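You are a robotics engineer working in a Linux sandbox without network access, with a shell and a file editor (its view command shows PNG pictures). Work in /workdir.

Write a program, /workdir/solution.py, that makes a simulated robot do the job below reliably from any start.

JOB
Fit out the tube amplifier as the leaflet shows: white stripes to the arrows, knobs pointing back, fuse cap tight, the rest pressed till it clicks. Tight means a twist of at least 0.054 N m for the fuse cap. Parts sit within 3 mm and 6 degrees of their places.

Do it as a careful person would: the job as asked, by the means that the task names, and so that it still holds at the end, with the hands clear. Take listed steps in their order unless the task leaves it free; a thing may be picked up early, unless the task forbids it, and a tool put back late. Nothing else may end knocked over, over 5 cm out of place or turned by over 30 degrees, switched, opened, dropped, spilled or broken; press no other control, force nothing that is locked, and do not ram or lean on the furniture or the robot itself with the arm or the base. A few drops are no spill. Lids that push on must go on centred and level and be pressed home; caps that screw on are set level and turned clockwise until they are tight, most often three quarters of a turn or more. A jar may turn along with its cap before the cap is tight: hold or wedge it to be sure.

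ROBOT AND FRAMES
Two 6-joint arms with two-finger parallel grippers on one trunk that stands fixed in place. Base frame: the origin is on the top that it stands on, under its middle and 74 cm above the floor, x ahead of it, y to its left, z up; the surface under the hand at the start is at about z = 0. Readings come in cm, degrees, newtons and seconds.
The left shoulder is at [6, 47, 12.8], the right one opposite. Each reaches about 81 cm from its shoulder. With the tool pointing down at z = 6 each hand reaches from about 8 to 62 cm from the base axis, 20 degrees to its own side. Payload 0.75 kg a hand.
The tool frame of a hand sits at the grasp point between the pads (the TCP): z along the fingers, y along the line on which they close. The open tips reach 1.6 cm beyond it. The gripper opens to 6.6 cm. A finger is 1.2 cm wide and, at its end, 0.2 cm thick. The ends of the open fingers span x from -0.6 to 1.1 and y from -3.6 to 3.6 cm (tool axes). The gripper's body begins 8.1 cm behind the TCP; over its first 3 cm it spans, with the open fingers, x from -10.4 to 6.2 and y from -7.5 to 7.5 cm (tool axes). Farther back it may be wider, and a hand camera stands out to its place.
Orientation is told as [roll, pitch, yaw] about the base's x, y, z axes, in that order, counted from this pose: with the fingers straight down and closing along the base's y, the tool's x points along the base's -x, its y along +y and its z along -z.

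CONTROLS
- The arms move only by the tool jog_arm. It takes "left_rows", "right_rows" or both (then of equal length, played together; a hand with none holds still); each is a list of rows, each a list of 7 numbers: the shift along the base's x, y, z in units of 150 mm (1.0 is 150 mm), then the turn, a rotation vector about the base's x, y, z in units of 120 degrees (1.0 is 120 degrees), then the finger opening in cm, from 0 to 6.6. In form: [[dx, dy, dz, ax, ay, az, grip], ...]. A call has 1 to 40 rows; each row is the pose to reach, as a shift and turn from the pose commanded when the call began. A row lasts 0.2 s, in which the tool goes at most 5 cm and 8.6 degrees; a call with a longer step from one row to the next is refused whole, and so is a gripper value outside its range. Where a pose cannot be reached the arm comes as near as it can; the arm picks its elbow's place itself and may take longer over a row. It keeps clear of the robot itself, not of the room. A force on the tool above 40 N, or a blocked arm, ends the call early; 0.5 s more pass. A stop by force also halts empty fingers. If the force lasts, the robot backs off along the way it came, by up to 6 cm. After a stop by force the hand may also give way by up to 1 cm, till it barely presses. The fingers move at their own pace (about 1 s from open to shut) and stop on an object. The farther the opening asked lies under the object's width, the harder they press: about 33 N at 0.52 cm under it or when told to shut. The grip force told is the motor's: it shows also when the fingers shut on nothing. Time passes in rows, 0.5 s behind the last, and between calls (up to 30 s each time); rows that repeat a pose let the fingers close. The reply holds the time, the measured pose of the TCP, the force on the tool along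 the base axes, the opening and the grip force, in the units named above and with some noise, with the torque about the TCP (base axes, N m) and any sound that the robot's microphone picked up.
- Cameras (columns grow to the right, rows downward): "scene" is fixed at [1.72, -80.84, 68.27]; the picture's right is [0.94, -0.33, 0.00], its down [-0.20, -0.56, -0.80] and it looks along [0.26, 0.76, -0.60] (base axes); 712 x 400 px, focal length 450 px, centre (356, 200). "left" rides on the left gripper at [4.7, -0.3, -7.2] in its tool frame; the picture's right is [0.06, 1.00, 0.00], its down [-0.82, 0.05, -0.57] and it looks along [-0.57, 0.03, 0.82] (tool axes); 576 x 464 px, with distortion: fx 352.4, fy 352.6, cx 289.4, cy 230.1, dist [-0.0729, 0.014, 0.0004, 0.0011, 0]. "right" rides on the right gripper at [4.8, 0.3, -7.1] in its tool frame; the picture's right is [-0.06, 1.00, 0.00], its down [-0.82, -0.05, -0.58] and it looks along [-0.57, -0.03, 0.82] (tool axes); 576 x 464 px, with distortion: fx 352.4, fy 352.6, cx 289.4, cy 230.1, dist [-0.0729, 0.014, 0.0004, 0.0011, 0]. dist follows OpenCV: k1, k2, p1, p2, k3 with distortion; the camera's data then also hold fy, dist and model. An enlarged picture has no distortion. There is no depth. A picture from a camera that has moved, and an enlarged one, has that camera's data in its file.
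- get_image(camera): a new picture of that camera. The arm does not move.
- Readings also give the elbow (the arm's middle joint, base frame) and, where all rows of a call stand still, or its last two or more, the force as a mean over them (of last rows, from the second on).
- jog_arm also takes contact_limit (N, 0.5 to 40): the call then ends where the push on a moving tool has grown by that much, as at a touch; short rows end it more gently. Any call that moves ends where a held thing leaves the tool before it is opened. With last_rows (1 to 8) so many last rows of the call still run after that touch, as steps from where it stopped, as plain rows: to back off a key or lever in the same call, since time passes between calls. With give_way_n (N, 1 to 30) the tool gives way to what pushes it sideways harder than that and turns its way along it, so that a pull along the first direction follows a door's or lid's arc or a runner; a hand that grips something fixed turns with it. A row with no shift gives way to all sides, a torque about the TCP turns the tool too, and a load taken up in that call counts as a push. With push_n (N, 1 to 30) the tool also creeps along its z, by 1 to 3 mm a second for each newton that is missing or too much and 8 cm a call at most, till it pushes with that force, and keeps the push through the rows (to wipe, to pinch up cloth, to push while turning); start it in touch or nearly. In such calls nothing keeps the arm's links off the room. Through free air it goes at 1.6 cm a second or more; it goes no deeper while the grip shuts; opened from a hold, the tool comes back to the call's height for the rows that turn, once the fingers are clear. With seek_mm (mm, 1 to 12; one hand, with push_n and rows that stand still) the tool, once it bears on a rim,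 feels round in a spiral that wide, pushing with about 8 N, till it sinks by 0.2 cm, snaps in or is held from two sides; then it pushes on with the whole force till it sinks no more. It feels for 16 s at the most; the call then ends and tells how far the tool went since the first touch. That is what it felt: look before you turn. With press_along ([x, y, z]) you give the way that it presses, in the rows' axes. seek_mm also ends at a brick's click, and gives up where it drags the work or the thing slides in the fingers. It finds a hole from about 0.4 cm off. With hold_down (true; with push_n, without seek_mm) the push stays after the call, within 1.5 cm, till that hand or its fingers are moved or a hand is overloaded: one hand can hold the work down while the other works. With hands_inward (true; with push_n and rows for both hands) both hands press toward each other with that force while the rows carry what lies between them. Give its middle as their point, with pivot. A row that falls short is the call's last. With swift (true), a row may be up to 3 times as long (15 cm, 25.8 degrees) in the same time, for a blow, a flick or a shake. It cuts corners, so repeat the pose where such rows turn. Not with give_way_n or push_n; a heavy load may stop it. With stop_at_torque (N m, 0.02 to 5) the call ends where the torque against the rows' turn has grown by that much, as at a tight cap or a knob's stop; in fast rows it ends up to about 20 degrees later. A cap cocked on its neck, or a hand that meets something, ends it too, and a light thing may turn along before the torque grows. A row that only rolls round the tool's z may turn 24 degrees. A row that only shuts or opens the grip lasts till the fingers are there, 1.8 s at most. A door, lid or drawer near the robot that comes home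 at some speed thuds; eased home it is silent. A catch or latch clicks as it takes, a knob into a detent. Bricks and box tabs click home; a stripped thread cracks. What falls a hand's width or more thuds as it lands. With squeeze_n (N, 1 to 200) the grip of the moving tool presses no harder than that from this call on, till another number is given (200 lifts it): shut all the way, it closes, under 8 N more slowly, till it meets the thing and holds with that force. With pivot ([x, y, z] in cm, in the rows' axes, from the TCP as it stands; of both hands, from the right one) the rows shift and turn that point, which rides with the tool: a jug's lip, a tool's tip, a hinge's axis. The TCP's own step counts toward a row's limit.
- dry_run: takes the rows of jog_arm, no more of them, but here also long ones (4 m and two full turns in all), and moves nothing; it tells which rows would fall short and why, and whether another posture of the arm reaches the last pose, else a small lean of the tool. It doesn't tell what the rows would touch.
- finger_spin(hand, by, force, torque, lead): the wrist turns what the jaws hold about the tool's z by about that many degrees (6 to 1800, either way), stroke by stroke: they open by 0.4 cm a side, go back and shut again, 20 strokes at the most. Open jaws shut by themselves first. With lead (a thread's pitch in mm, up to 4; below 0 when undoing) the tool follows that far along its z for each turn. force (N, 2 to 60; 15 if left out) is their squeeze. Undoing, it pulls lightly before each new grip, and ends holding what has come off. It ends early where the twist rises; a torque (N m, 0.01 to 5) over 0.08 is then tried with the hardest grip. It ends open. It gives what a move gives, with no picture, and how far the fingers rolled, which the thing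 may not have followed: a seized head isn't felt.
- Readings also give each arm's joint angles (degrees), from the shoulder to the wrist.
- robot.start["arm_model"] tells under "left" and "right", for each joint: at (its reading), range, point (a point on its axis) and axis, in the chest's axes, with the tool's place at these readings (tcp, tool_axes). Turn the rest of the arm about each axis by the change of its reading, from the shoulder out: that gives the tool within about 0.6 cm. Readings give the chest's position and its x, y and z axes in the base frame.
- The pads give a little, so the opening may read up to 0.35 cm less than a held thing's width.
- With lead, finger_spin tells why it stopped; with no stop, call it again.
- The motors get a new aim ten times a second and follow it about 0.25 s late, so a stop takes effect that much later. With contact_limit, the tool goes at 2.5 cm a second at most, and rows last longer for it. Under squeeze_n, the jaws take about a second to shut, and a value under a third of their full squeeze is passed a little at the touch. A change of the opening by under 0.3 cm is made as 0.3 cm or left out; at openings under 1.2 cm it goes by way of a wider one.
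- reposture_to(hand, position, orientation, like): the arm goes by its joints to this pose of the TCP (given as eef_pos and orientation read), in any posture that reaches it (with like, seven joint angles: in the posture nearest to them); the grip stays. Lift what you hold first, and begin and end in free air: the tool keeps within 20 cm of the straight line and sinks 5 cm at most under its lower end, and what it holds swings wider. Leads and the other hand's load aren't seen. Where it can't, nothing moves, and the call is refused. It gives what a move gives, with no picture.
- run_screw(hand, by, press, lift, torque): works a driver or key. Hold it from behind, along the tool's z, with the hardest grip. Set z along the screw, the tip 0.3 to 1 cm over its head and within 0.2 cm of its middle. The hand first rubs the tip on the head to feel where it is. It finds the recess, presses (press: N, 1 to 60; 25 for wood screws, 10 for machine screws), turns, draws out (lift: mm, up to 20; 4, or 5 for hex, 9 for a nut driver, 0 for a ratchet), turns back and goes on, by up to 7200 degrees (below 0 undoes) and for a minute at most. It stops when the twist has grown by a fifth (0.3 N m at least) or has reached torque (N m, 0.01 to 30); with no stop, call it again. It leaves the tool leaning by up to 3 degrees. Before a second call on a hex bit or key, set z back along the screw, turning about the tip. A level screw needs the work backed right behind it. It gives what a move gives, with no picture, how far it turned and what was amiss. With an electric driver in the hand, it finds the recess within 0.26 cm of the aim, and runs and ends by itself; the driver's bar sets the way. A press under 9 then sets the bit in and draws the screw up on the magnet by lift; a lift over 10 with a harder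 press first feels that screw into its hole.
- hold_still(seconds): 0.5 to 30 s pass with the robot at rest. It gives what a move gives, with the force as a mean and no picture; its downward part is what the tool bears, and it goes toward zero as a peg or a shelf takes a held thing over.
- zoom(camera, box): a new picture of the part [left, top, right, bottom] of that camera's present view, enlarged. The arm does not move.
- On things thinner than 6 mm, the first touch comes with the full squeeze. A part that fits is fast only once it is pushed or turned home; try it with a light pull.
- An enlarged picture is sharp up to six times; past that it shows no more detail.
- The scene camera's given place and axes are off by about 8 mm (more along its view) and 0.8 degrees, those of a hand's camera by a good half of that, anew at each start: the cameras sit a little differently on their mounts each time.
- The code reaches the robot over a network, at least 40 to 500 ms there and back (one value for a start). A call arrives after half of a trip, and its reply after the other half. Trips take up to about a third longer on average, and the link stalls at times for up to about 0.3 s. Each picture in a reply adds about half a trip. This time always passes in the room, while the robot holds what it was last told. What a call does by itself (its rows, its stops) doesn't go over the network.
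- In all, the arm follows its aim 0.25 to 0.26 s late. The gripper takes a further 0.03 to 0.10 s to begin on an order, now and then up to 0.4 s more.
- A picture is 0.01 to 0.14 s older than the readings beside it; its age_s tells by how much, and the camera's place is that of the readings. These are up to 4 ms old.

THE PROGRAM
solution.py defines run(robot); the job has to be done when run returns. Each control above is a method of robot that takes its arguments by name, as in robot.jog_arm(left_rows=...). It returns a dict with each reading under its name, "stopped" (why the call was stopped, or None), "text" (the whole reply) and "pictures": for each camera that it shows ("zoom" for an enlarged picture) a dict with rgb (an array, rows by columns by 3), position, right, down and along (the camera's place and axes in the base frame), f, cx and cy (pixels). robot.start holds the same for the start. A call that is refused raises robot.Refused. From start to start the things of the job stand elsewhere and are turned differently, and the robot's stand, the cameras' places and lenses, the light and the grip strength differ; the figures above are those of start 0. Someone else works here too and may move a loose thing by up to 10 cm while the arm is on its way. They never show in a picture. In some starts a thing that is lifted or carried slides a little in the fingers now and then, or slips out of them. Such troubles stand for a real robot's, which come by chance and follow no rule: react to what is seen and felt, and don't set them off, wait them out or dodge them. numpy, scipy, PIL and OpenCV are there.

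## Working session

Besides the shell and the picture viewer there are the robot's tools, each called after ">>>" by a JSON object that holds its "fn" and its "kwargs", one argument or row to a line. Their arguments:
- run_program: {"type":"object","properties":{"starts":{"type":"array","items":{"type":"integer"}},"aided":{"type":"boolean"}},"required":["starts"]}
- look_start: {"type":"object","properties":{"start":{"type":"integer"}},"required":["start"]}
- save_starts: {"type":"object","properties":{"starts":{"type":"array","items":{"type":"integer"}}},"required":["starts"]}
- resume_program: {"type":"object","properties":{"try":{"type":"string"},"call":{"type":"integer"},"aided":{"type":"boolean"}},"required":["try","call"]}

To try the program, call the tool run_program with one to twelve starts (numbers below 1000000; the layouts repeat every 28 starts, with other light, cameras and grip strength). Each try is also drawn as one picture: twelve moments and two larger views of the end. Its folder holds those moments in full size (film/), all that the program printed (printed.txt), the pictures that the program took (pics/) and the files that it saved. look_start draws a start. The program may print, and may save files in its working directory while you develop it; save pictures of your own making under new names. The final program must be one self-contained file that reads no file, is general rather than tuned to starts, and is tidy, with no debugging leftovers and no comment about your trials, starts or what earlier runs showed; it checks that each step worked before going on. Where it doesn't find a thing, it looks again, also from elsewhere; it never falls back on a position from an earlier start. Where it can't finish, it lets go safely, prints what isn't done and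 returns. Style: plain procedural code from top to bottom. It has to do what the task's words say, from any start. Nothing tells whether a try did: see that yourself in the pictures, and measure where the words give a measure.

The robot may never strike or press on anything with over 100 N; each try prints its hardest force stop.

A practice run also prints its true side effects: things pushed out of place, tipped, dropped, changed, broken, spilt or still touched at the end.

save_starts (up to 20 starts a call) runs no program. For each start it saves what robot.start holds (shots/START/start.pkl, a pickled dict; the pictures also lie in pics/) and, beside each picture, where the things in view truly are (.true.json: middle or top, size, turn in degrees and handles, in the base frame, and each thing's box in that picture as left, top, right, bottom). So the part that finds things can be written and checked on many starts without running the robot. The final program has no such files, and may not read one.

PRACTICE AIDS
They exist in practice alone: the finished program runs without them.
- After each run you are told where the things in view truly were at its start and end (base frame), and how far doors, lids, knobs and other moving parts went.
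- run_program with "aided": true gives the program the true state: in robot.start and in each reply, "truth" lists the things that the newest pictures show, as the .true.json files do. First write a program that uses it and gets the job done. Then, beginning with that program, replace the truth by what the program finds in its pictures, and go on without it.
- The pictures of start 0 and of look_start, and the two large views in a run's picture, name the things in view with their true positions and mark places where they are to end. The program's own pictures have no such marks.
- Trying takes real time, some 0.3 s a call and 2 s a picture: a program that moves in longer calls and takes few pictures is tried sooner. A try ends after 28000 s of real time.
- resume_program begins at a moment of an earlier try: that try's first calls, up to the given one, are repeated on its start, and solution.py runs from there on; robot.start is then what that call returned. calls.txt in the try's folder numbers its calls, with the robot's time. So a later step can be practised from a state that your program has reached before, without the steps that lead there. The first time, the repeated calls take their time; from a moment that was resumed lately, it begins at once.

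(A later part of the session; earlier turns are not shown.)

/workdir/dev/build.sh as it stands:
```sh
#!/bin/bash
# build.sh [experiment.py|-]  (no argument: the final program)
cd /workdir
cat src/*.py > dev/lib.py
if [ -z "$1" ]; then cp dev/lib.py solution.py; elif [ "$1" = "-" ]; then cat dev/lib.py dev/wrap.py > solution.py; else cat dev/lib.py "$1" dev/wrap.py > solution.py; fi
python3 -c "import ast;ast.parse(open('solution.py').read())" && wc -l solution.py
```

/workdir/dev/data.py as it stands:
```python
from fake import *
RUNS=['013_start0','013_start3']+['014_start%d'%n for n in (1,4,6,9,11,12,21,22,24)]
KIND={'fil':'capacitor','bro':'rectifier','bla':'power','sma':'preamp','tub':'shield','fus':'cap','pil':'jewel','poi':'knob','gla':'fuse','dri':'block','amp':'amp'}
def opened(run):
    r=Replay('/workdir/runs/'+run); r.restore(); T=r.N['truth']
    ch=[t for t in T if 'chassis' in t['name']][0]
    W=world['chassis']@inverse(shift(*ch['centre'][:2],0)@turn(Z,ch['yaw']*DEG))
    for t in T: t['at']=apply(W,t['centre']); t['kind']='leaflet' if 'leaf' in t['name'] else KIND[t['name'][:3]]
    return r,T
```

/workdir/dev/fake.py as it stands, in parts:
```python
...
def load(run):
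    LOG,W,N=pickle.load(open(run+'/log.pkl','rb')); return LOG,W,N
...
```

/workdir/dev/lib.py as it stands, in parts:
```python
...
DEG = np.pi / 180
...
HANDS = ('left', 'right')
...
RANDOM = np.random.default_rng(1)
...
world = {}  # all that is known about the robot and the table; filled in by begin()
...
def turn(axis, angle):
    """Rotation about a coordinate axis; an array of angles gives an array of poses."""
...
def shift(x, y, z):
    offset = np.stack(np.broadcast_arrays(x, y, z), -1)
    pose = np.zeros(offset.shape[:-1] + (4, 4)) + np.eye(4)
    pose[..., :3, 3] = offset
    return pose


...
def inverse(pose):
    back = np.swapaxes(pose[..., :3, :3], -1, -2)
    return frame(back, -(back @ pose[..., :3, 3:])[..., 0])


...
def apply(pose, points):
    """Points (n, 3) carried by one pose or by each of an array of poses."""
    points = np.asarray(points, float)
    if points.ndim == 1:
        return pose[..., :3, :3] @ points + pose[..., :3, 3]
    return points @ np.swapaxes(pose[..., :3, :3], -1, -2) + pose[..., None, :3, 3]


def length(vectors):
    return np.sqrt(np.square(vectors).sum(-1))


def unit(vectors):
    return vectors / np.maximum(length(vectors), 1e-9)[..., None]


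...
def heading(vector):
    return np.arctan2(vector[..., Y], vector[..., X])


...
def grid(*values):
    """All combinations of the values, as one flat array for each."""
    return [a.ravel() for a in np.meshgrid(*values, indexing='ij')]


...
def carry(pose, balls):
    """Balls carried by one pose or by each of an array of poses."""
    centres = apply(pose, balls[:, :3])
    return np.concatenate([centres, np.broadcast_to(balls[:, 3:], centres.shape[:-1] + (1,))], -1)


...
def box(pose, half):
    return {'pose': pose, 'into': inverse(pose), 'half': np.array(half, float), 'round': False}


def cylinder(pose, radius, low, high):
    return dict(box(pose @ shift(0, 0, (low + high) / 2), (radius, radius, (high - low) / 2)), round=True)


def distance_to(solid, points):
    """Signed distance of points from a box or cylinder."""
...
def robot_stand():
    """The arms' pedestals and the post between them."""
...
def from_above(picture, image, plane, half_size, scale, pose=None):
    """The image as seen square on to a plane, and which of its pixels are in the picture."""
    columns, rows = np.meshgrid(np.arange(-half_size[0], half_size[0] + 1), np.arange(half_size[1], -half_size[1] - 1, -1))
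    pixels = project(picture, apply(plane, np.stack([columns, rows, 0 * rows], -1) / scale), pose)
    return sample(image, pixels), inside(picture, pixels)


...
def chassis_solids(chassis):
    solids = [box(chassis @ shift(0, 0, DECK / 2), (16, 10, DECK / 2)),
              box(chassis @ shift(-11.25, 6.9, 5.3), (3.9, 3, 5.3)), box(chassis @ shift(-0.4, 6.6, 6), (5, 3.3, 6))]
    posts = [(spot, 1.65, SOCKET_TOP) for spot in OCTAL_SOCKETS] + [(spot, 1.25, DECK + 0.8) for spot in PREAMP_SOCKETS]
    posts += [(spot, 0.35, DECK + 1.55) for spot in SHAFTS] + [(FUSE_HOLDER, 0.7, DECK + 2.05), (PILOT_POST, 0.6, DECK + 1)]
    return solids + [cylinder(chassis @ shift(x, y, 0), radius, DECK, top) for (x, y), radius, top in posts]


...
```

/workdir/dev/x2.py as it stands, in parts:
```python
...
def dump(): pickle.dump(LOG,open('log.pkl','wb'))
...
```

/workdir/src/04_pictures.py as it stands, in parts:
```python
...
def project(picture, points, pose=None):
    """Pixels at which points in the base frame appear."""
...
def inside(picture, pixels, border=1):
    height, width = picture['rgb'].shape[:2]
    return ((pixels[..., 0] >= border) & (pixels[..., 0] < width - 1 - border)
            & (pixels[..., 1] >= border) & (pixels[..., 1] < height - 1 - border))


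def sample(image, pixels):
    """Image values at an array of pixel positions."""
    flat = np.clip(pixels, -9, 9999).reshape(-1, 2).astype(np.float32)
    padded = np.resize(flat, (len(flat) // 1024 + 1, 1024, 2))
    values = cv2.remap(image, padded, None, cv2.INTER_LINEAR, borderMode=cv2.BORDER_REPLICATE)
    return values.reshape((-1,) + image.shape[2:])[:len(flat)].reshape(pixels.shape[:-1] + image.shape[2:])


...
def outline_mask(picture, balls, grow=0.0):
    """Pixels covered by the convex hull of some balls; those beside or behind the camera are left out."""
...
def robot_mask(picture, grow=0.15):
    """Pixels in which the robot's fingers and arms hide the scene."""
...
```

View /workdir/view/a.png

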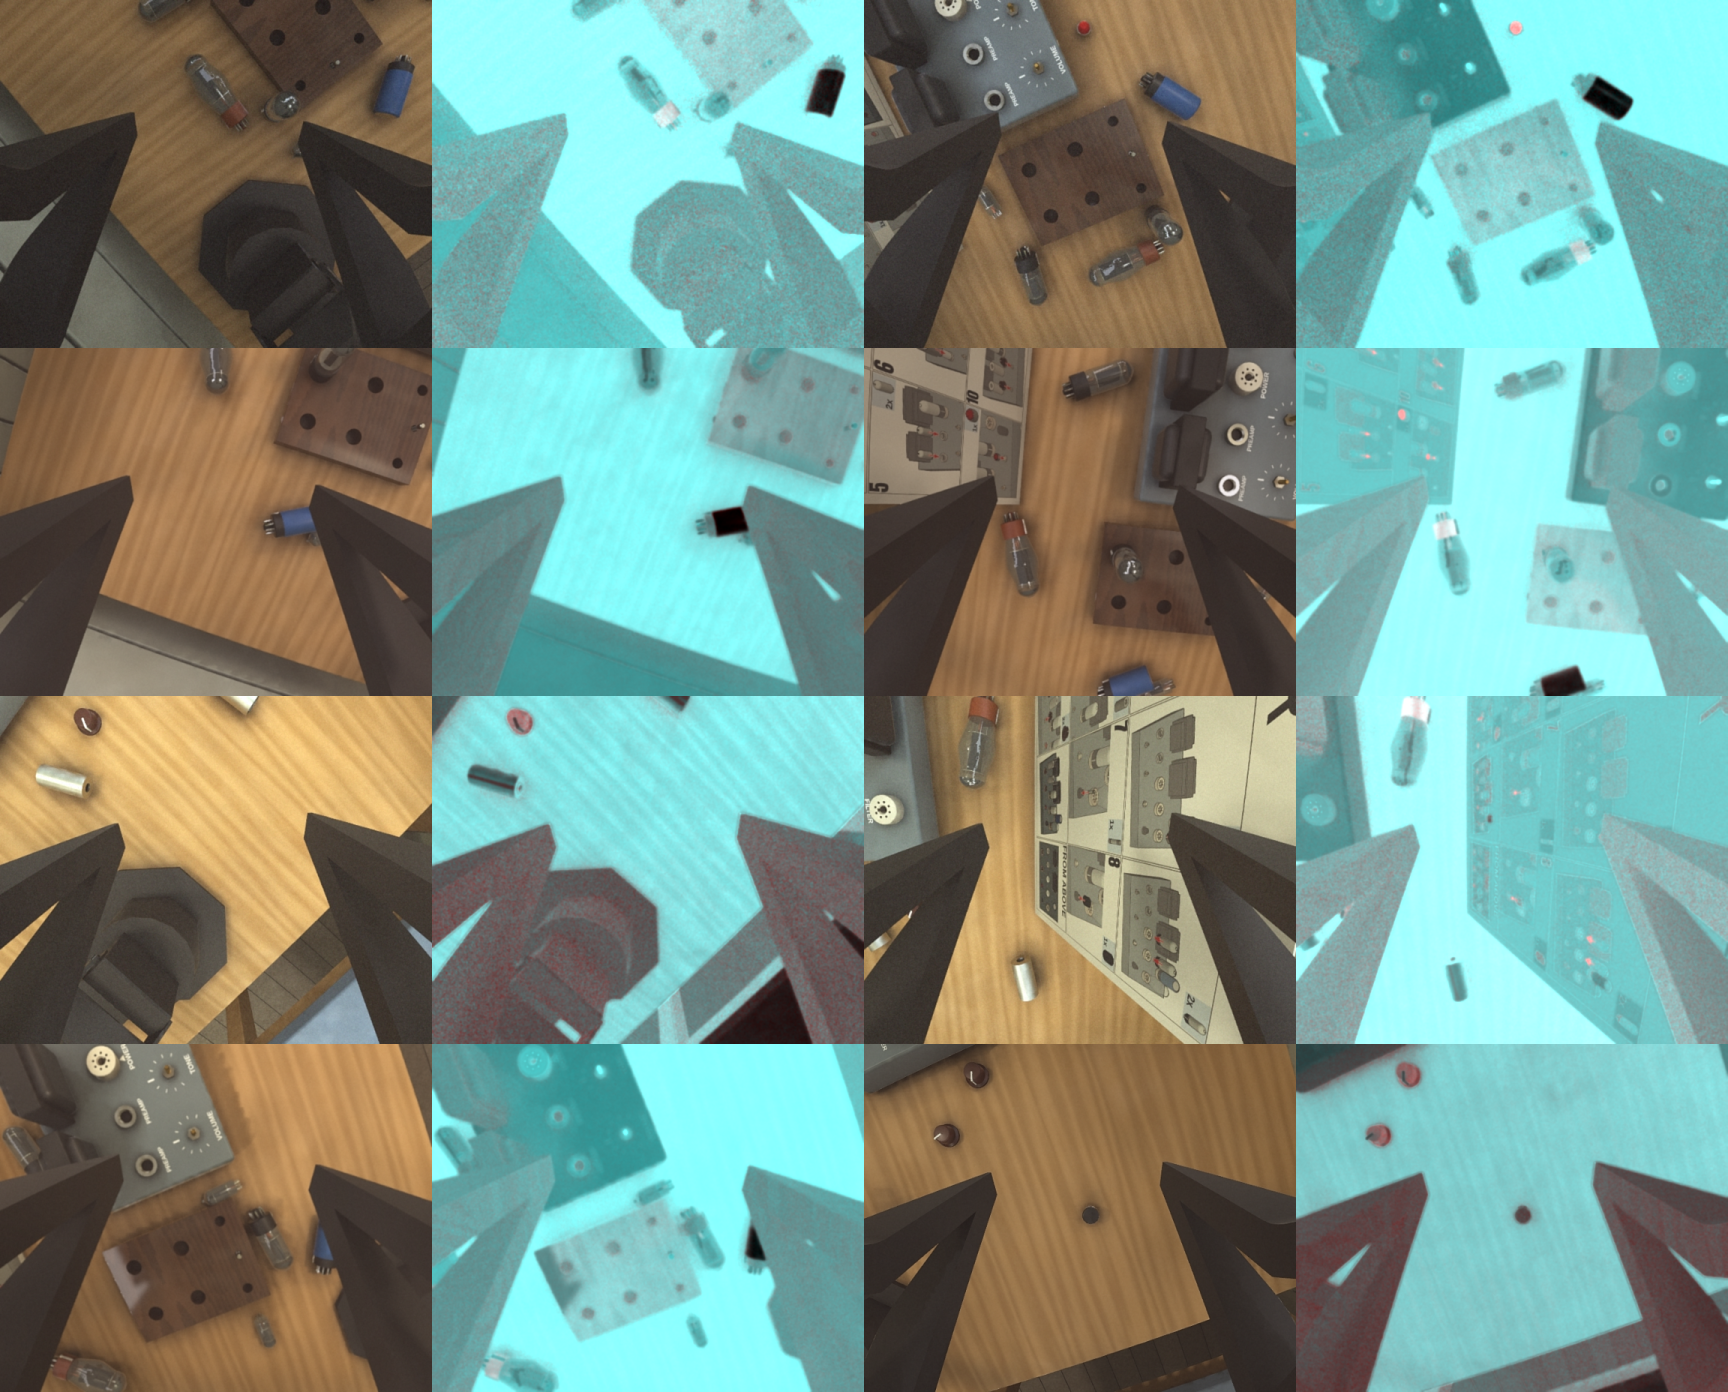

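```bash
cd /workdir && git init -q . 2>/dev/null; printf 'runs\nshots\nview\npics\nstart0\n*.pkl\n__pycache__\n' > .gitignore; git mv -k src/06_setup.py src/09_setup.py 2>/dev/null; [ -f src/06_setup.py ] && mv src/06_setup.py src/09_setup.py
cat > src/06_parts.py <<'EOF'
# ---------------------------------------------------------------- the parts
# A part's frame lies in its seat, z up along its axis and x towards its white mark. Its outline runs
# from the bottom to the top as (height, radius, material of the stretch that begins there).

OCTAL_PLUG = [(-1.3, 0, None), (-1.3, 0.4, None), (-1.15, 0.98, None)]
OUTLINES = {
    'capacitor': OCTAL_PLUG + [(0, 0.98, 'black'), (0, 1.64, 'black'), (1.15, 1.64, None), (1.16, 1.73, 'blue'),
                               (6.75, 1.73, 'blue'), (7, 1.5, None), (7, 0, None)],
    'rectifier': OCTAL_PLUG + [(0, 0.98, 'brown'), (0, 1.7, 'brown'), (2.2, 1.7, 'glass'), (2.3, 1.6, 'glass'),
                               (5.9, 2.2, 'glass'), (8.4, 1.35, 'glass'), (9.6, 1.3, 'glass'), (10.3, 0.8, 'glass'), (10.6, 0, None)],
    'power': OCTAL_PLUG + [(0, 0.98, 'black'), (0, 1.65, 'black'), (1.9, 1.65, 'glass'), (1.91, 1.5, 'glass'),
                           (6.9, 1.5, 'glass'), (7.8, 1.05, 'glass'), (8.3, 0, None)],
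    'preamp': [(-0.7, 0, None), (-0.7, 0.6, None), (0, 0.6, 'glass'), (0, 1.0, 'glass'), (3.8, 1.05, 'glass'),
               (4.45, 0.3, 'glass'), (4.9, 0, None)],
    'shield': [(0, 0, None), (0, 1.4, 'silver'), (6, 1.4, None), (6, 0, None)],
    'fuse': [(0, 0, 'silver'), (0, 0.3, 'silver'), (3.2, 0.3, 'silver'), (3.2, 0, None)],
    'cap': [(0, 0, 'black'), (0, 1.15, 'black'), (2.7, 1.15, 'black'), (2.7, 0, None)],
    'jewel': [(0, 0, None), (0, 0.95, None), (1.2, 0.95, None), (1.2, 0.8, 'red'), (1.8, 0.4, 'red'), (1.8, 0, None)],
    'knob': [(0, 0, 'maroon'), (0, 1.55, 'maroon'), (0.2, 1.55, 'maroon'), (0.4, 1.2, 'maroon'), (2, 1.1, 'maroon'), (2, 0, None)],
}
BLOCK_HALF, BLOCK_TOP = (9.5, 7.2), 2.0


def outline(kind):
    """Heights and radii of the corners of a part's outline."""
    return np.array([corner[:2] for corner in OUTLINES[kind]], float).T


def radius_at(kind, height):
    heights, radii = outline(kind)
    return np.interp(height, heights + 1e-6 * np.arange(len(heights)), radii)


def middle_of(kind):
    return np.array([0, 0, outline(kind)[0][[0, -1]].mean()])


def size_of(kind):
    """Radius of the ball about the part's middle that holds it."""
    heights, radii = outline(kind)
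    return np.hypot(heights - middle_of(kind)[Z], radii).max()


def part_solids(kind, pose):
    heights, radii = outline(kind)
    return [cylinder(pose, radii.max(), heights[0], heights[-1])]


def part_balls(kind):
    heights, radii = outline(kind)
    along = np.arange(heights[0] + 0.3, heights[-1], 0.5)
    radius = np.minimum(radius_at(kind, along), np.minimum(along - heights[0], heights[-1] - along) + 0.1)
    return np.c_[0 * along, 0 * along, along, radius]


def rest_poses(kind):
    """The ways in which a part can rest on a level top, its middle over the origin; upright comes first."""
    heights, radii = outline(kind)
    corners = np.c_[np.r_[radii, -radii], np.r_[heights, heights] - middle_of(kind)[Z]]
    tilts = np.arange(0, 181) * DEG
    rise = (corners @ [np.sin(tilts), -np.cos(tilts)]).max(0)
    padded = np.r_[rise[1], rise, rise[-2]]
    stable = (rise <= padded[:-2]) & (rise <= padded[2:])
    return shift(0, 0, rise[stable]) @ turn(Y, tilts[stable]) @ shift(*-middle_of(kind))


def surface_of(kind):
    """Patches of a part's surface: their places, normals, areas and materials."""
    step = 0.2 + 0.1 * size_of(kind)
    patches = []
    for (low, inner, material), (high, outer, _) in zip(OUTLINES[kind], OUTLINES[kind][1:]):
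        span = np.hypot(high - low, outer - inner)
        rings = int(round(span / step)) or int(span > 0.3)
        for share in (np.arange(rings) + 0.5) / max(rings, 1):
            height, radius = low + share * (high - low), inner + share * (outer - inner)
            count = int(2 * np.pi * radius / step) + 3
            for angle in (np.arange(count) + len(patches) % 3 / 3) * 2 * np.pi / count:
                out = np.array([np.cos(angle), np.sin(angle)])
                patches.append((np.r_[radius * out, height], np.r_[(high - low) * out, inner - outer] / span,
                                2 * np.pi * radius * span / rings / count, material))
    return patches


EOF
cat > src/07_finding.py <<'EOF'
# ---------------------------------------------------------------- finding things by their colours
# A colour is told as log(red / green), log(green / blue) and log(brightness), each less that of the wood.

MATERIALS = {
    'ground': ((0, 0, -0.1), (0.06, 0.06, 0.4)),
    'block': ((0, -0.25, -0.45), (0.08, 0.08, 0.3)),
    'paper': ((-0.25, -0.25, 0.1), (0.1, 0.1, 0.5)),
    'blue': ((-0.8, -0.9, -0.2), (0.2, 0.2, 0.4)),
    'black': ((-0.2, -0.38, -0.7), (0.1, 0.1, 0.3)),
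    'brown': ((0.3, -0.25, -0.3), (0.12, 0.1, 0.3)),
    'glass': ((-0.22, -0.28, -0.15), (0.1, 0.1, 0.25)),
    'silver': ((-0.25, -0.3, 0.45), (0.12, 0.12, 0.3)),
    'maroon': ((0.05, -0.35, -0.5), (0.1, 0.1, 0.3)),
    'red': ((0.9, -0.45, -0.4), (0.3, 0.15, 0.4)),
}
LAYER = {material: layer for layer, material in enumerate(MATERIALS)}


def colours(picture, blur=0.8):
    red, green, blue = cv2.split(np.log(cv2.GaussianBlur(picture['rgb'].astype(np.float32), (0, 0), blur) + 4))
    return cv2.merge([red - green, green - blue, (red + green + blue) / 3])


def learn_wood(hand, pictures):
    """Note the table's colour as this hand's camera shows it."""
    spots = np.c_[(*grid(np.arange(12, 45, 1.5), np.arange(-45, 45, 1.5), [0]),)]
    seen = []
    for picture in pictures:
        if picture['hand'] == hand:
            pixels = project(picture, spots)
            seen.append(sample(colours(picture), pixels[inside(picture, pixels)]))
    seen = np.vstack(seen)
    world[hand]['wood'] = np.median(seen[seen[:, 1] > np.percentile(seen[:, 1], 75)], 0)


def against_wood(picture):
    """The picture's colours less that of the wood in it."""
    image, wood = colours(picture), world[picture['hand']]['wood']
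    some = image[::4, ::4].reshape(-1, 3)
    for reach in (0.15, 0.08):
        alike = length(some[:, :2] - wood[:2]) < reach
        wood = np.median(some[alike], 0) if alike.mean() > 0.02 else np.r_[wood[:2], np.median(some[:, 2])]
    return image - wood.astype(np.float32)


def solid_mask(picture, solid, grow=0.2):
    """Pixels covered by a box or a cylinder."""
    if solid['round']:
        angle, z = grid(np.arange(0, 360, 30) * DEG, np.linspace(-1, 1, 5))
        corners = np.c_[np.cos(angle), np.sin(angle), z]
    else:
        corners = np.c_[(*grid(*[np.linspace(-1, 1, 5)] * 3),)]
    return outline_mask(picture, np.c_[apply(solid['pose'], corners * solid['half']), np.full(len(corners), grow)])


def weigh_colours(picture, hidden_by):
    """For each pixel and material, from -100 to 100, how much it looks like it; 0 where the view is blocked."""
    image = against_wood(picture)
    likeness = [np.exp(-0.5 * np.square((image - np.float32(mean)) / np.float32(spread)).sum(-1))
                for mean, spread in MATERIALS.values()]
    if 'block' in world:
        on_block = solid_mask(picture, block_solid(world['block']))
        likeness[0] = np.where(on_block, np.maximum(likeness[0], likeness[LAYER['block']]), likeness[0])
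    rivals = [0.01] + [2 * likeness[0] + 0.02] * (len(likeness) - 1)
    evidence = np.stack([200 * own / (own + rival) - 100 for own, rival in zip(likeness, rivals)], -1).astype(np.int8)
    hidden = robot_mask(picture).copy()
    for solid in hidden_by:
        hidden |= solid_mask(picture, solid)
    hidden[[0, -1]] = hidden[:, [0, -1]] = True
    evidence[hidden] = 0
    return dict(picture, evidence=evidence, open=~hidden)


def pattern(patches, halo):
    """Patches as arrays, with a halo of bare ground at the given distance round the outline."""
    places, normals, areas, materials = (np.array(column) for column in zip(*patches))
    known = np.array([material is not None for material in materials])
    around = np.arange(len(places) if halo else 0)
    return {'places': np.float32(np.vstack([places[known], (places + halo * normals)[around]])),
            'normals': np.float32(np.vstack([normals[known], normals[around]])),
            'areas': np.float32(np.r_[areas[known], areas[around]]),
            'layers': np.array([LAYER[material] for material in materials[known]] + [0] * len(around)),
            'halo': np.arange(known.sum() + len(around)) >= known.sum()}


def agreement(model, poses, views):
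    """For each pose, from -1 to 1, how well the views bear out a pattern; it tends to 0 where little is seen."""
    total, seen = np.zeros(len(poses)), np.zeros(len(poses))
    for view in views:
        near = np.flatnonzero(inside(view, project(view, poses[:, :3, 3]), -model.get('reach', 30)))
        for some in np.array_split(near, len(near) // 1000 + 1):
            local = np.float32(inverse(view['pose']) @ poses[some])
            places = apply(local, model['places']).astype(np.float32)
            facing = -(unit(places) * (model['normals'] @ np.swapaxes(local[:, :3, :3], 1, 2))).sum(-1)
            weight = model['areas'] * np.where(model['halo'], np.maximum(1 - 3 * np.abs(facing), 0), np.maximum(facing, 0))
            weight /= weight.sum(1, keepdims=True) + 1e-9
            pixels = np.clip(project(view, places, np.eye(4, dtype=np.float32)) + 0.5, 0, np.array(view['open'].shape[::-1]) - 1)
            columns, rows = np.moveaxis(pixels.astype(int), -1, 0)
            total[some] += (weight * view['evidence'][rows, columns, model['layers']]).sum(1) / 100
            seen[some] += (weight * view['open'][rows, columns]).sum(1)
    return total / (seen + 0.25)


def best_pose(model, poses, views, middle=(0, 0, 0), step=0.5):
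    """The best of the poses after sliding and turning it on its top for a better fit, and its agreement."""
    if len(poses) == 0:
        return None, -1
    poses = poses[np.argsort(-agreement(model, poses, views))[:6]]
    for spread in step * 0.65 ** np.arange(6):
        poses = poses[np.arange(120) % len(poses)]
        x, y, spin = RANDOM.normal(0, spread, (3, len(poses))) * (np.arange(len(poses)) >= 6)
        centre = apply(poses, middle).T
        poses = shift(centre[X] + x, centre[Y] + y, 0) @ turn(Z, spin * 0.2 / step * 0.5) @ shift(-centre[X], -centre[Y], 0) @ poses
        scores = agreement(model, poses, views)
        poses = poses[np.argsort(-scores)[:6]]
    return poses[0], scores.max()


def placed(spots, headings):
    """Poses at each of the spots, turned to each of the headings."""
    return (shift(*spots.T)[:, None] @ turn(Z, headings)).reshape(-1, 4, 4)


def block_solid(pose):
    return box(pose @ shift(0, 0, BLOCK_TOP / 2), (*BLOCK_HALF, BLOCK_TOP / 2))


def find_block(views):
    up = (0, 0, 1)
    patches = [((x, y, BLOCK_TOP), up, 1, 'block') if abs(x) < BLOCK_HALF[X] and abs(y) < BLOCK_HALF[Y] else ((x, y, 0), up, 1, 'ground')
               for x, y in zip(*grid(np.r_[-10.4, np.linspace(-9.1, 9.1, 9), 10.4], np.r_[-8.1, np.linspace(-6.8, 6.8, 7), 8.1]))]
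    model = dict(pattern(patches, 0), reach=100)
    spots = np.c_[(*grid(np.arange(8, 58, 2), np.arange(-50, 51, 2), [0]),)]
    spots = spots[standing_out(spots + (0, 0, BLOCK_TOP), views, ['block']) > 0]
    return best_pose(model, placed(spots, np.arange(0, 180, 12) * DEG), views, step=1.0)


def standing_out(spots, views, materials):
    """For each spot, from -1 to 1, how much the views show one of the materials there."""
    total, seen = np.zeros(len(spots)), np.zeros(len(spots))
    for view in views:
        columns, rows = np.clip(project(view, spots) + 0.5, 0, np.array(view['open'].shape[::-1]) - 1).astype(int).T
        total += view['evidence'][rows, columns][:, [LAYER[material] for material in materials]].max(1) / 100
        seen += view['open'][rows, columns]
    return total / (seen + 0.25)


def find_resting(kind, views, spots):
    """The likeliest pose of a part that rests over one of the spots, and its agreement."""
    model, poses = pattern(surface_of(kind), 0.55), []
    materials = {corner[2] for corner in OUTLINES[kind]} - {None}
    on_block = distance_to(block_solid(world['block']), spots + (0, 0, 1)) < 0
    tops = spots + np.outer(on_block, (0, 0, BLOCK_TOP))
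    for rest, tops in [(rest, tops) for rest in rest_poses(kind)] + [(np.eye(4), tops[on_block])]:
        tops = tops[standing_out(tops + apply(rest, middle_of(kind)), views, materials) > 0.05]
        lying = abs(rest[Z, Z]) < 0.99
        poses.append(placed(tops, np.arange(0, 360, 15 if lying else 360) * DEG) @ rest)
    return best_pose(model, np.vstack(poses), views, middle_of(kind))


EOF
dev/build.sh >/dev/null; cat > dev/t20.py <<'EOF'
from data import *
import time
for k in OUTLINES: print(k,len(surface_of(k)),[(round(np.degrees(np.arccos(p[2,2]))),apply(p,middle_of(k))[2].round(2)) for p in rest_poses(k)])
RES={}
for run in RUNS[:int(sys.argv[1])]:
    r,T=opened(run); P=[r.picture(i) for i in list(r.F)[:14]]; t0=time.time()
    for h in HANDS: learn_wood(h,P)
    fx=robot_stand()+chassis_solids(world['chassis'])
    V=[weigh_colours(p,fx) for p in P]; world['block'],s=find_block(V)
    b=[t for t in T if t['kind']=='block'][0]; print(run,'block',world['block'][:2,3]-b['at'][:2],(heading(world['block'][:3,0])/DEG).round(),b['yaw'],round(s,2),world['left']['wood'],world['right']['wood'],round(time.time()-t0))
    lf=[t for t in T if t['kind']=='leaflet'][0]; fx.append(box(shift(*lf['at'][:2],0)@turn(Z,(lf['yaw']+90)*DEG)@shift(-9.65,0,0)@turn(Y,35*DEG)@shift(1,0,16),(1,21,16.5)))
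    V=[weigh_colours(p,fx) for p in P]
    spots=np.c_[(*grid(np.arange(-4,66,.7),np.arange(-58,58,.7),[0]),)]; s=''
    for kind in ['capacitor','rectifier','power','power','shield','shield','preamp','preamp','jewel','knob','knob','cap']:
        pose,sc=find_resting(kind,V,spots); c=apply(pose,middle_of(kind)); e=min(length(c-t['at']) for t in T if t['kind']==kind)
        s+=f' {kind[:3]} {sc:.2f}/{e:.1f}'+('!!' if e>1 else '')
        RES.setdefault(run,[]).append((kind,pose,e))
        for v in V:
            m=outline_mask(v,carry(pose,part_balls(kind)),.3); v['evidence'][m]=0; v['open'][m]=False
    print(s,round(time.time()-t0)); RES[run].append(('block',world['block'],0))
pickle.dump(RES,open('res.pkl','wb'))
EOF
cd dev && python3 t20.py 11
```

```text
capacitor 299 [(0, np.float64(4.15)), (90, np.float64(1.73)), (180, np.float64(4.15))]
rectifier 263 [(0, np.float64(5.95)), (85, np.float64(2.1))]
power 247 [(0, np.float64(4.8)), (92, np.float64(1.62))]
preamp 183 [(0, np.float64(2.8)), (89, np.float64(1.04))]
shield 273 [(0, np.float64(3.0)), (90, np.float64(1.4)), (180, np.float64(3.0))]
fuse 82 [(0, np.float64(1.6)), (90, np.float64(0.3)), (180, np.float64(1.6))]
cap 226 [(0, np.float64(1.35)), (90, np.float64(1.15)), (180, np.float64(1.35))]
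jewel 154 [(0, np.float64(0.9)), (90, np.float64(0.95)), (133, np.float64(0.91)), (180, np.float64(0.9))]
knob 232 [(0, np.float64(1.0)), (104, np.float64(1.31)), (180, np.float64(1.0))]
013_start0 block [ 0.32 -0.1 ] 180.0 -90.0 0.77 [0.25 0.39 4.64] [0.26 0.4  4.92] 2
 cap 0.55/30.2!! rec 0.71/0.1 pow 0.78/0.3 pow 0.78/0.3 shi 0.69/0.7 shi 0.67/0.7 pre 0.81/0.2 pre 0.75/0.0 jew 0.92/0.6 kno 0.60/24.2!! kno 0.57/0.8 cap 0.58/81.5!! 25
013_start3 block [ 0.13 -0.24] -1.0 -90.0 0.77 [0.28 0.43 4.69] [0.32 0.45 4.86] 2
 cap 0.57/6.0!! rec 0.76/0.2 pow 0.77/0.1 pow 0.74/0.0 shi 0.70/0.2 shi 0.68/0.3 pre 0.81/0.2 pre 0.77/0.2 jew 0.89/0.2 kno 0.78/0.2 kno 0.75/11.7!! cap 0.58/101.0!! 27
014_start1 block [ 0.09 -0.02] 26.0 -67.0 0.76 [0.27 0.46 4.91] [0.29 0.48 4.94] 2
 cap 0.56/0.2 rec 0.69/0.1 pow 0.76/0.2 pow 0.67/0.3 shi 0.71/0.4 shi 0.67/0.4 pre 0.78/0.3 pre 0.79/0.2 jew 0.90/0.4 kno 0.78/0.2 kno 0.78/0.2 cap 0.63/0.3 36
014_start4 block [ 0.28 -0.23] -0.0 -90.0 0.75 [0.23 0.36 4.67] [0.27 0.4  4.73] 2
 cap 0.57/19.7!! rec 0.59/0.1 pow 0.76/0.1 pow 0.65/0.4 shi 0.77/0.4 shi 0.75/2.5!! pre 0.74/0.2 pre 0.68/18.4!! jew 0.92/0.5 kno 0.77/0.2 kno 0.71/0.6 cap 0.67/0.3 30
014_start6 block [ 0.3  -0.13] 1.0 -90.0 0.69 [0.24 0.37 4.77] [0.35 0.44 4.89] 2
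 cap 0.58/67.4!! rec 0.76/0.2 pow 0.74/0.2 pow 0.73/0.2 shi 0.68/0.4 shi 0.67/0.3 pre 0.77/0.4 pre 0.75/0.2 jew 0.93/0.1 kno 0.75/0.3 kno 0.75/0.2 cap 0.57/77.0!! 23
014_start9 block [0.06 0.1 ] -0.0 -89.0 0.74 [0.22 0.43 4.91] [0.22 0.46 5.03] 2
 cap 0.58/0.3 rec 0.77/0.2 pow 0.79/0.2 pow 0.69/0.1 shi 0.74/0.3 shi 0.79/2.3!! pre 0.77/0.4 pre 0.75/0.2 jew 0.90/0.4 kno 0.80/0.2 kno 0.78/0.3 cap 0.56/71.0!! 35
014_start11 block [-0.26 -0.15] 1.0 -90.0 0.73 [0.24 0.38 4.86] [0.31 0.44 4.6 ] 2
 cap 0.65/55.6!! rec 0.67/0.3 pow 0.77/0.4 pow 0.75/0.3 shi 0.73/0.3 shi 0.80/2.1!! pre 0.74/0.4 pre 0.64/0.4 jew 0.91/0.3 kno 0.76/0.3 kno 0.75/0.2 cap 0.56/86.3!! 22
014_start12 block [0.56 0.05] 2.0 -88.0 0.75 [0.29 0.39 4.77] [0.27 0.42 4.86] 2
 cap 0.64/47.0!! rec 0.62/0.3 pow 0.73/0.2 pow 0.59/43.9!! shi 0.69/0.3 shi 0.66/0.5 pre 0.74/0.3 pre 0.61/0.3 jew 0.89/0.1 kno 0.77/0.1 kno 0.68/14.7!! cap 0.55/91.6!! 28
014_start21 block [ 0.53 -0.13] -2.0 -90.0 0.7 [0.29 0.5  4.9 ] [0.28 0.45 4.89] 2
 cap 0.65/18.4!! rec 0.75/0.3 pow 0.73/0.1 pow 0.72/0.3 shi 0.69/0.6 shi 0.69/0.5 pre 0.67/0.3 pre 0.65/0.3 jew 0.92/0.5 kno 0.78/0.2 kno 0.78/0.3 cap 0.58/0.5 28
014_start22 block [ 0.35 -0.21] -1.0 -90.0 0.71 [0.23 0.43 4.96] [0.26 0.44 5.02] 2
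 cap 0.61/0.2 rec 0.66/0.4 pow 0.78/0.4 pow 0.77/0.3 shi 0.67/0.3 shi 0.80/2.3!! pre 0.80/0.3 pre 0.79/0.3 jew 0.90/0.2 kno 0.77/0.1 kno 0.76/0.3 cap 0.53/98.2!! 25
014_start24 block [0.58 0.06] 179.0 -90.0 0.64 [0.29 0.44 4.85] [0.26 0.43 4.72] 2
 cap 0.70/32.8!! rec 0.69/0.1 pow 0.72/0.3 pow 0.62/0.3 shi 0.67/0.5 shi 0.63/0.2 pre 0.78/0.3 pre 0.72/0.1 jew 0.91/0.3 kno 0.79/0.2 kno 0.76/0.3 cap 0.62/0.2 25
```

```bash
cd /workdir && cat > dev/t21.py <<'EOF'
from data import *
import collections
R=pickle.load(open('res.pkl','rb'))
for run,l in R.items(): print(run,[(k,apply(p,middle_of(k)).round().tolist()) for k,p,e in l if e>3])
S=collections.defaultdict(list); FIT={}
for run in RUNS:
    r,T=opened(run); P=[r.picture(i) for i in list(r.F)[:14]]
    for h in HANDS: learn_wood(h,P)
    world['block']=R[run][-1][1]; fx=robot_stand()+chassis_solids(world['chassis'])
    for n,(i,t) in enumerate(r.N['close']):
        t=[u for u in T if u['centre']==t['centre']][0]; kind=t['kind']
        if kind=='fuse' or (run=='014_start1' and kind=='capacitor'): continue
        idx=[i]+[j for j,u in r.N.get('oblique',[]) if u['centre']==t['centre']]
        V=[weigh_colours(r.picture(j),fx) for j in idx]
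        spots=np.c_[(*grid(np.arange(-.8,.9,.4),np.arange(-.8,.9,.4),[0]),)]+np.r_[t['at'][:2],0]
        pose,sc=find_resting(kind,V,spots)
        if pose is None: print('none',run,kind); continue
        FIT[run,i]=(kind,pose,idx,t,sc)
        c=apply(pose,middle_of(kind))
        if length(c-t['at'])>.8 or abs(np.degrees(np.arccos(pose[2,2]))-t['tilt'])>10: print('off',run,i,kind,(c-t['at']).round(1),round(np.degrees(np.arccos(pose[2,2]))),t['tilt'],round(sc,2)); continue
        m=pattern(surface_of(kind),.55); pl=apply(pose,m['places']); nr=m['normals']@pose[:3,:3].T
        for v in V+[weigh_colours(p,fx) for p in P if inside(p,project(p,c),10) and n%3==0]:
            f=(unit(v['pose'][:3,3]-pl)*nr).sum(1); px=project(v,pl); ok=inside(v,px)&np.where(m['halo'],abs(f)<.3,f>.5)&(sample(v['open'].astype(np.float32),px)>.99)
            F=sample(against_wood(v),px)
            for L in np.unique(m['layers'][ok]): S[list(MATERIALS)[L],kind if L else ''].append(F[ok&(m['layers']==L)])
    for p in P:
        pl=apply(world['block'],np.c_[(*grid(np.arange(-8,8.1,2),np.arange(-6,6.1,2),[2]),)]); px=project(p,pl); ok=inside(p,px)&(sample(robot_mask(p).astype(np.float32),px)<.01)
        if ok.sum()>5: S['block',''].append(sample(against_wood(p),px)[ok])
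for k,v in S.items():
    a=np.vstack(v); q=np.percentile(a,[5,16,50,84,95],axis=0); print(k,len(a),*[q[:,j].round(2) for j in range(3)])
pickle.dump(FIT,open('fit.pkl','wb'))
EOF
cd dev && python3 t21.py
```

```text
013_start0 [('capacitor', [14.0, 43.0, 4.0]), ('knob', [13.0, -54.0, 1.0]), ('cap', [-3.0, 42.0, 1.0])]
013_start3 [('capacitor', [50.0, 11.0, 4.0]), ('knob', [50.0, -45.0, 1.0]), ('cap', [-3.0, 42.0, 1.0])]
014_start1 []
014_start4 [('capacitor', [4.0, 2.0, 4.0]), ('preamp', [61.0, 27.0, 1.0])]
014_start6 [('capacitor', [12.0, -32.0, 4.0]), ('cap', [-3.0, 42.0, 1.0])]
014_start9 [('cap', [-3.0, 42.0, 1.0])]
014_start11 [('capacitor', [4.0, 1.0, 4.0]), ('cap', [-5.0, 43.0, 1.0])]
014_start12 [('capacitor', [4.0, 3.0, 4.0]), ('power', [24.0, 58.0, 2.0]), ('knob', [14.0, -34.0, 1.0]), ('cap', [18.0, 58.0, 1.0])]
014_start21 [('capacitor', [4.0, 2.0, 4.0])]
014_start22 [('cap', [31.0, 58.0, 1.0])]
014_start24 [('capacitor', [4.0, 2.0, 4.0])]
off 013_start0 102 shield [0.8 0.1 0. ] 90 90 0.54
off 013_start0 106 knob [0.6 0.3 0.3] 104 0 0.6
off 013_start0 115 jewel [0.3 0.1 0. ] 180 0 0.78
off 013_start3 102 jewel [ 0.4 -0.1  0. ] 180 0 0.78
off 013_start3 111 knob [ 0.  -0.3  0.3] 104 0 0.58
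off 014_start1 118 cap [ 0.3 -0.1 -0. ] 180 0 0.7
off 014_start1 136 jewel [0.1 0.1 0. ] 133 0 0.85
off 014_start4 86 jewel [0.  0.1 0. ] 90 0 0.85
off 014_start4 117 knob [ 0.1 -0.2  0.3] 104 0 0.67
none 014_start6 capacitor
off 014_start6 129 jewel [-0.   0.2  0. ] 133 0 0.86
off 014_start6 133 cap [ 0.3  0.  -0. ] 180 0 0.57
off 014_start9 140 jewel [-0.1 -0.1  0. ] 133 0 0.85
off 014_start11 118 cap [ 0.1  0.  -0. ] 180 0 0.67
off 014_start11 122 jewel [-0.   0.4  0. ] 133 0 0.86
off 014_start12 94 power [ 0.5 -0.2  1.3] 0 0 0.61
off 014_start12 128 jewel [0.  0.4 0. ] 133 0 0.86
off 014_start12 138 cap [ 0.3  0.1 -0. ] 180 0 0.69
off 014_start21 129 cap [ 0.4 -0.1 -0. ] 180 0 0.71
off 014_start21 133 jewel [ 0.1 -0.1  0. ] 90 0 0.86
off 014_start22 123 jewel [0.  0.1 0. ] 133 0 0.86
off 014_start24 114 cap [ 0.3 -0.  -0. ] 180 0 0.68
off 014_start24 118 jewel [0.3 0.1 0. ] 133 0 0.86
('ground', '') 25512 [-0.05 -0.02 -0.    0.01  0.02] [-0.18 -0.1  -0.04 -0.01  0.01] [-0.52 -0.36 -0.17 -0.03  0.05]
('blue', 'capacitor') 1948 [-0.49 -0.46 -0.42 -0.35 -0.26] [-0.73 -0.71 -0.66 -0.58 -0.51] [-0.53 -0.43 -0.28 -0.12 -0.04]
('black', 'capacitor') 488 [-0.18 -0.16 -0.14 -0.08 -0.05] [-0.37 -0.34 -0.3  -0.26 -0.22] [-0.89 -0.81 -0.66 -0.48 -0.32]
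('black', 'power') 1094 [-0.17 -0.16 -0.14 -0.09 -0.06] [-0.37 -0.34 -0.29 -0.25 -0.2 ] [-0.86 -0.76 -0.6  -0.4  -0.26]
('glass', 'power') 2436 [-0.22 -0.2  -0.17 -0.13 -0.1 ] [-0.35 -0.31 -0.26 -0.21 -0.17] [-0.48 -0.39 -0.25 -0.07  0.1 ]
('glass', 'preamp') 2918 [-0.21 -0.19 -0.15 -0.1  -0.07] [-0.33 -0.29 -0.23 -0.18 -0.14] [-0.43 -0.34 -0.2  -0.06  0.11]
('brown', 'rectifier') 494 [0.08 0.14 0.19 0.25 0.28] [-0.24 -0.2  -0.14 -0.08 -0.05] [-0.63 -0.49 -0.32 -0.17 -0.08]
('glass', 'rectifier') 1612 [-0.22 -0.2  -0.15 -0.12 -0.09] [-0.35 -0.3  -0.24 -0.19 -0.16] [-0.46 -0.36 -0.21 -0.04  0.15]
('silver', 'shield') 4549 [-0.27 -0.26 -0.22 -0.12 -0.04] [-0.39 -0.36 -0.29 -0.19 -0.1 ] [-0.25 -0.1   0.28  0.5   0.6 ]
('black', 'cap') 762 [-0.17 -0.16 -0.13 -0.03  0.  ] [-0.37 -0.35 -0.3  -0.21 -0.12] [-0.98 -0.88 -0.62 -0.45 -0.26]
('maroon', 'knob') 4343 [-0.12 -0.03  0.04  0.09  0.11] [-0.36 -0.33 -0.27 -0.23 -0.19] [-0.9  -0.79 -0.56 -0.34 -0.05]
('block', '') 3303 [-0.12 -0.05 -0.01  0.02  0.04] [-0.32 -0.25 -0.2  -0.17 -0.15] [-0.76 -0.56 -0.43 -0.27 -0.1 ]
```

```bash
cd /workdir && cat > dev/t22.py <<'EOF'
from data import *
out=[]
for j in (0,7,9,3):
    r,T=opened(RUNS[j]); P=[r.picture(i) for i in list(r.F)[:30]]
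    for h in HANDS: learn_wood(h,P)
    pl=shift(30,0,0.5)@turn(Z,-np.pi/2); H=np.array([420,270]); acc=[]
    for p in P[:14]:
        im,seen=from_above(p,np.dstack([p['rgb'].astype(np.float32),robot_mask(p).astype(np.float32)]),pl,H,6)
        w=seen&(im[...,3]<.01); im=im[...,:3]/np.exp(colours(p)-against_wood(p))[0,0,2]*130; im[~w]=np.nan; acc.append(im)
    n=np.isfinite(np.array(acc)[...,0]).sum(0)
    im=np.nan_to_num(np.nanmedian(acc,0)).clip(0,255).astype(np.uint8); im[n==1,2]+=60
    px=lambda x,y:(int(420-y*6),int(270-(x-30)*6))
    for x in range(-10,80,10): cv2.putText(im,str(x),px(x,69),0,.4,(0,255,0))
    for y in range(-60,70,10): cv2.putText(im,'|%d'%y,px(-14,y),0,.4,(0,255,0))
    for y in(47,-47): cv2.circle(im,px(6,y),int(10.2*6),(0,255,0))
    cv2.circle(im,px(0,0),30,(0,255,0))
    lf=[t for t in T if t['kind']=='leaflet'][0]; F=shift(*lf['at'][:2],0)@turn(Z,(lf['yaw']+90)*DEG)
    cv2.polylines(im,[np.array([px(*apply(F,(a*9.65,b*21,0))[:2]) for a,b in((-1,-1),(-1,1),(1,1),(1,-1))])],True,(255,0,0))
    out.append(im)
cv2.imwrite('/workdir/view/a.png',np.vstack([np.hstack(out[:2]),np.hstack(out[2:])])[:,:,::-1])
EOF
cd dev && python3 t22.py 2>/dev/null
```

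```text
(no output)
```

View /workdir/view/a.png

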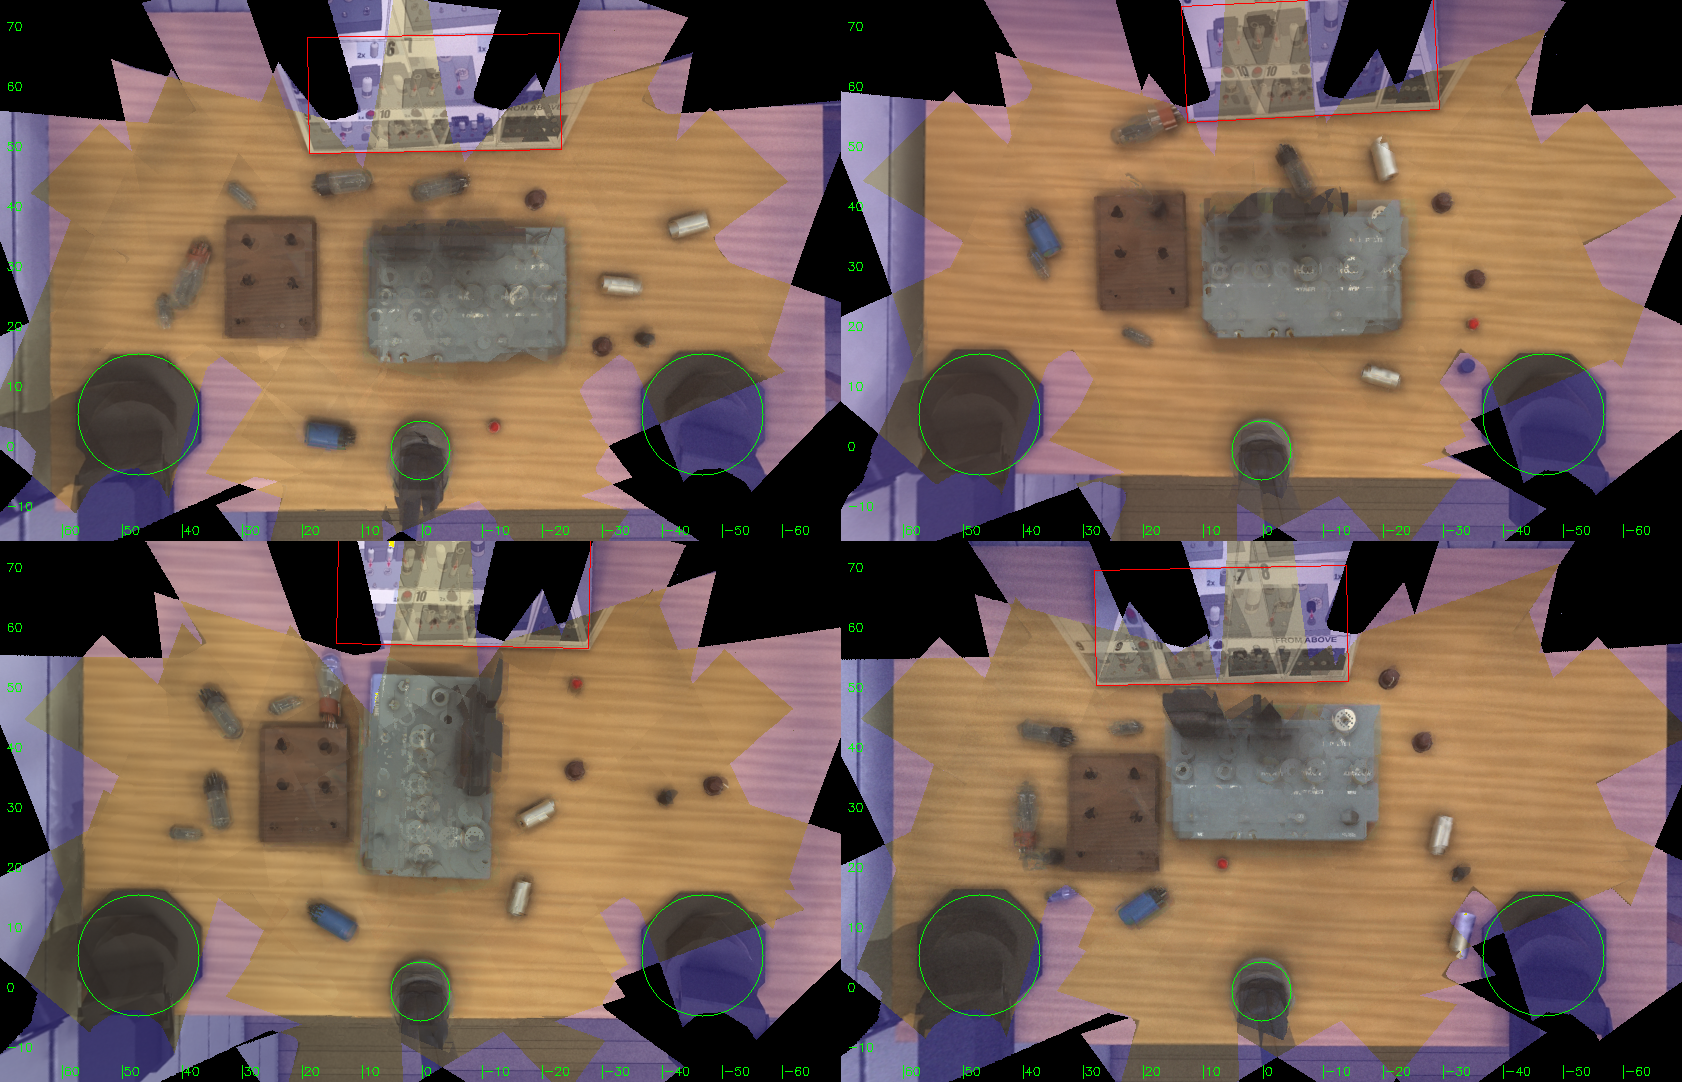

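```bash
cd /workdir && cat > dev/t23.py <<'EOF'
from data import *
FIT=pickle.load(open('fit.pkl','rb'))
for run in RUNS[::2]:
    r,T=opened(run); P=[r.picture(i) for i in list(r.F)[:14]]
    for h in HANDS:
        learn_wood(h,P); rows=[]
        for (rn,i),(kind,pose,idx,t,sc) in FIT.items():
            if rn!=run: continue
            p=r.picture(i)
            if p['hand']!=h: continue
            d=against_wood(p); ok=~outline_mask(p,carry(pose,part_balls(kind)),.6)&~robot_mask(p,.4)&(d[...,1]>-.13)&(abs(d[...,0])<.08)
            d=d[ok][::20]; A=np.c_[d[:,2],np.ones(len(d))]; c=np.linalg.lstsq(A,d[:,:2],rcond=None)[0]; rows.append(np.r_[c[0],(d[:,:2]-A@c).std(0),d.std(0)])
        f=np.median([np.median(colours(p)[300:400,:60].reshape(-1,3),0) for p in P if p['hand']==h],0)
        print(run,h,np.median(rows,0).round(3),'wood',world[h]['wood'],'finger-wood',f-world[h]['wood'],'min',min(np.percentile(p['rgb'].mean(2),.1) for p in P if p['hand']==h).round())
EOF
cd dev && python3 t23.py
```

```text
013_start0 left [0.   0.19 0.01 0.02 0.01 0.03 0.11] wood [0.25 0.39 4.64] finger-wood [-0.13 -0.31 -0.72] min 31.0
013_start0 right [-0.04  0.14  0.01  0.02  0.01  0.02  0.07] wood [0.26 0.4  4.92] finger-wood [-0.11 -0.31 -0.79] min 39.0
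014_start1 left [0.02 0.2  0.01 0.02 0.01 0.04 0.14] wood [0.27 0.46 4.91] finger-wood [-0.16 -0.35 -0.73] min 38.0
014_start1 right [-0.04  0.12  0.01  0.02  0.01  0.03  0.09] wood [0.29 0.48 4.94] finger-wood [-0.13 -0.35 -0.89] min 37.0
014_start6 left [0.01 0.18 0.01 0.02 0.01 0.04 0.13] wood [0.24 0.37 4.77] finger-wood [-0.13 -0.3  -0.69] min 41.0
014_start6 right [-0.04  0.11  0.01  0.02  0.01  0.02  0.08] wood [0.35 0.44 4.89] finger-wood [-0.1  -0.3  -0.89] min 37.0
014_start11 left [-0.01  0.19  0.01  0.02  0.01  0.03  0.13] wood [0.24 0.38 4.86] finger-wood [-0.15 -0.33 -0.7 ] min 38.0
014_start11 right [-0.05  0.05  0.01  0.02  0.01  0.02  0.09] wood [0.31 0.44 4.6 ] finger-wood [-0.12 -0.32 -0.85] min 27.0
014_start21 left [0.01 0.17 0.01 0.02 0.01 0.03 0.12] wood [0.29 0.5  4.9 ] finger-wood [-0.16 -0.35 -0.79] min 36.0
014_start21 right [-0.07  0.08  0.01  0.02  0.01  0.02  0.09] wood [0.28 0.45 4.89] finger-wood [-0.14 -0.35 -0.9 ] min 35.0
014_start24 left [-0.01  0.17  0.01  0.02  0.01  0.04  0.14] wood [0.29 0.44 4.85] finger-wood [-0.13 -0.34 -0.86] min 38.0
014_start24 right [-0.04  0.11  0.01  0.02  0.01  0.02  0.07] wood [0.26 0.43 4.72] finger-wood [-0.12 -0.33 -0.82] min 31.0
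```

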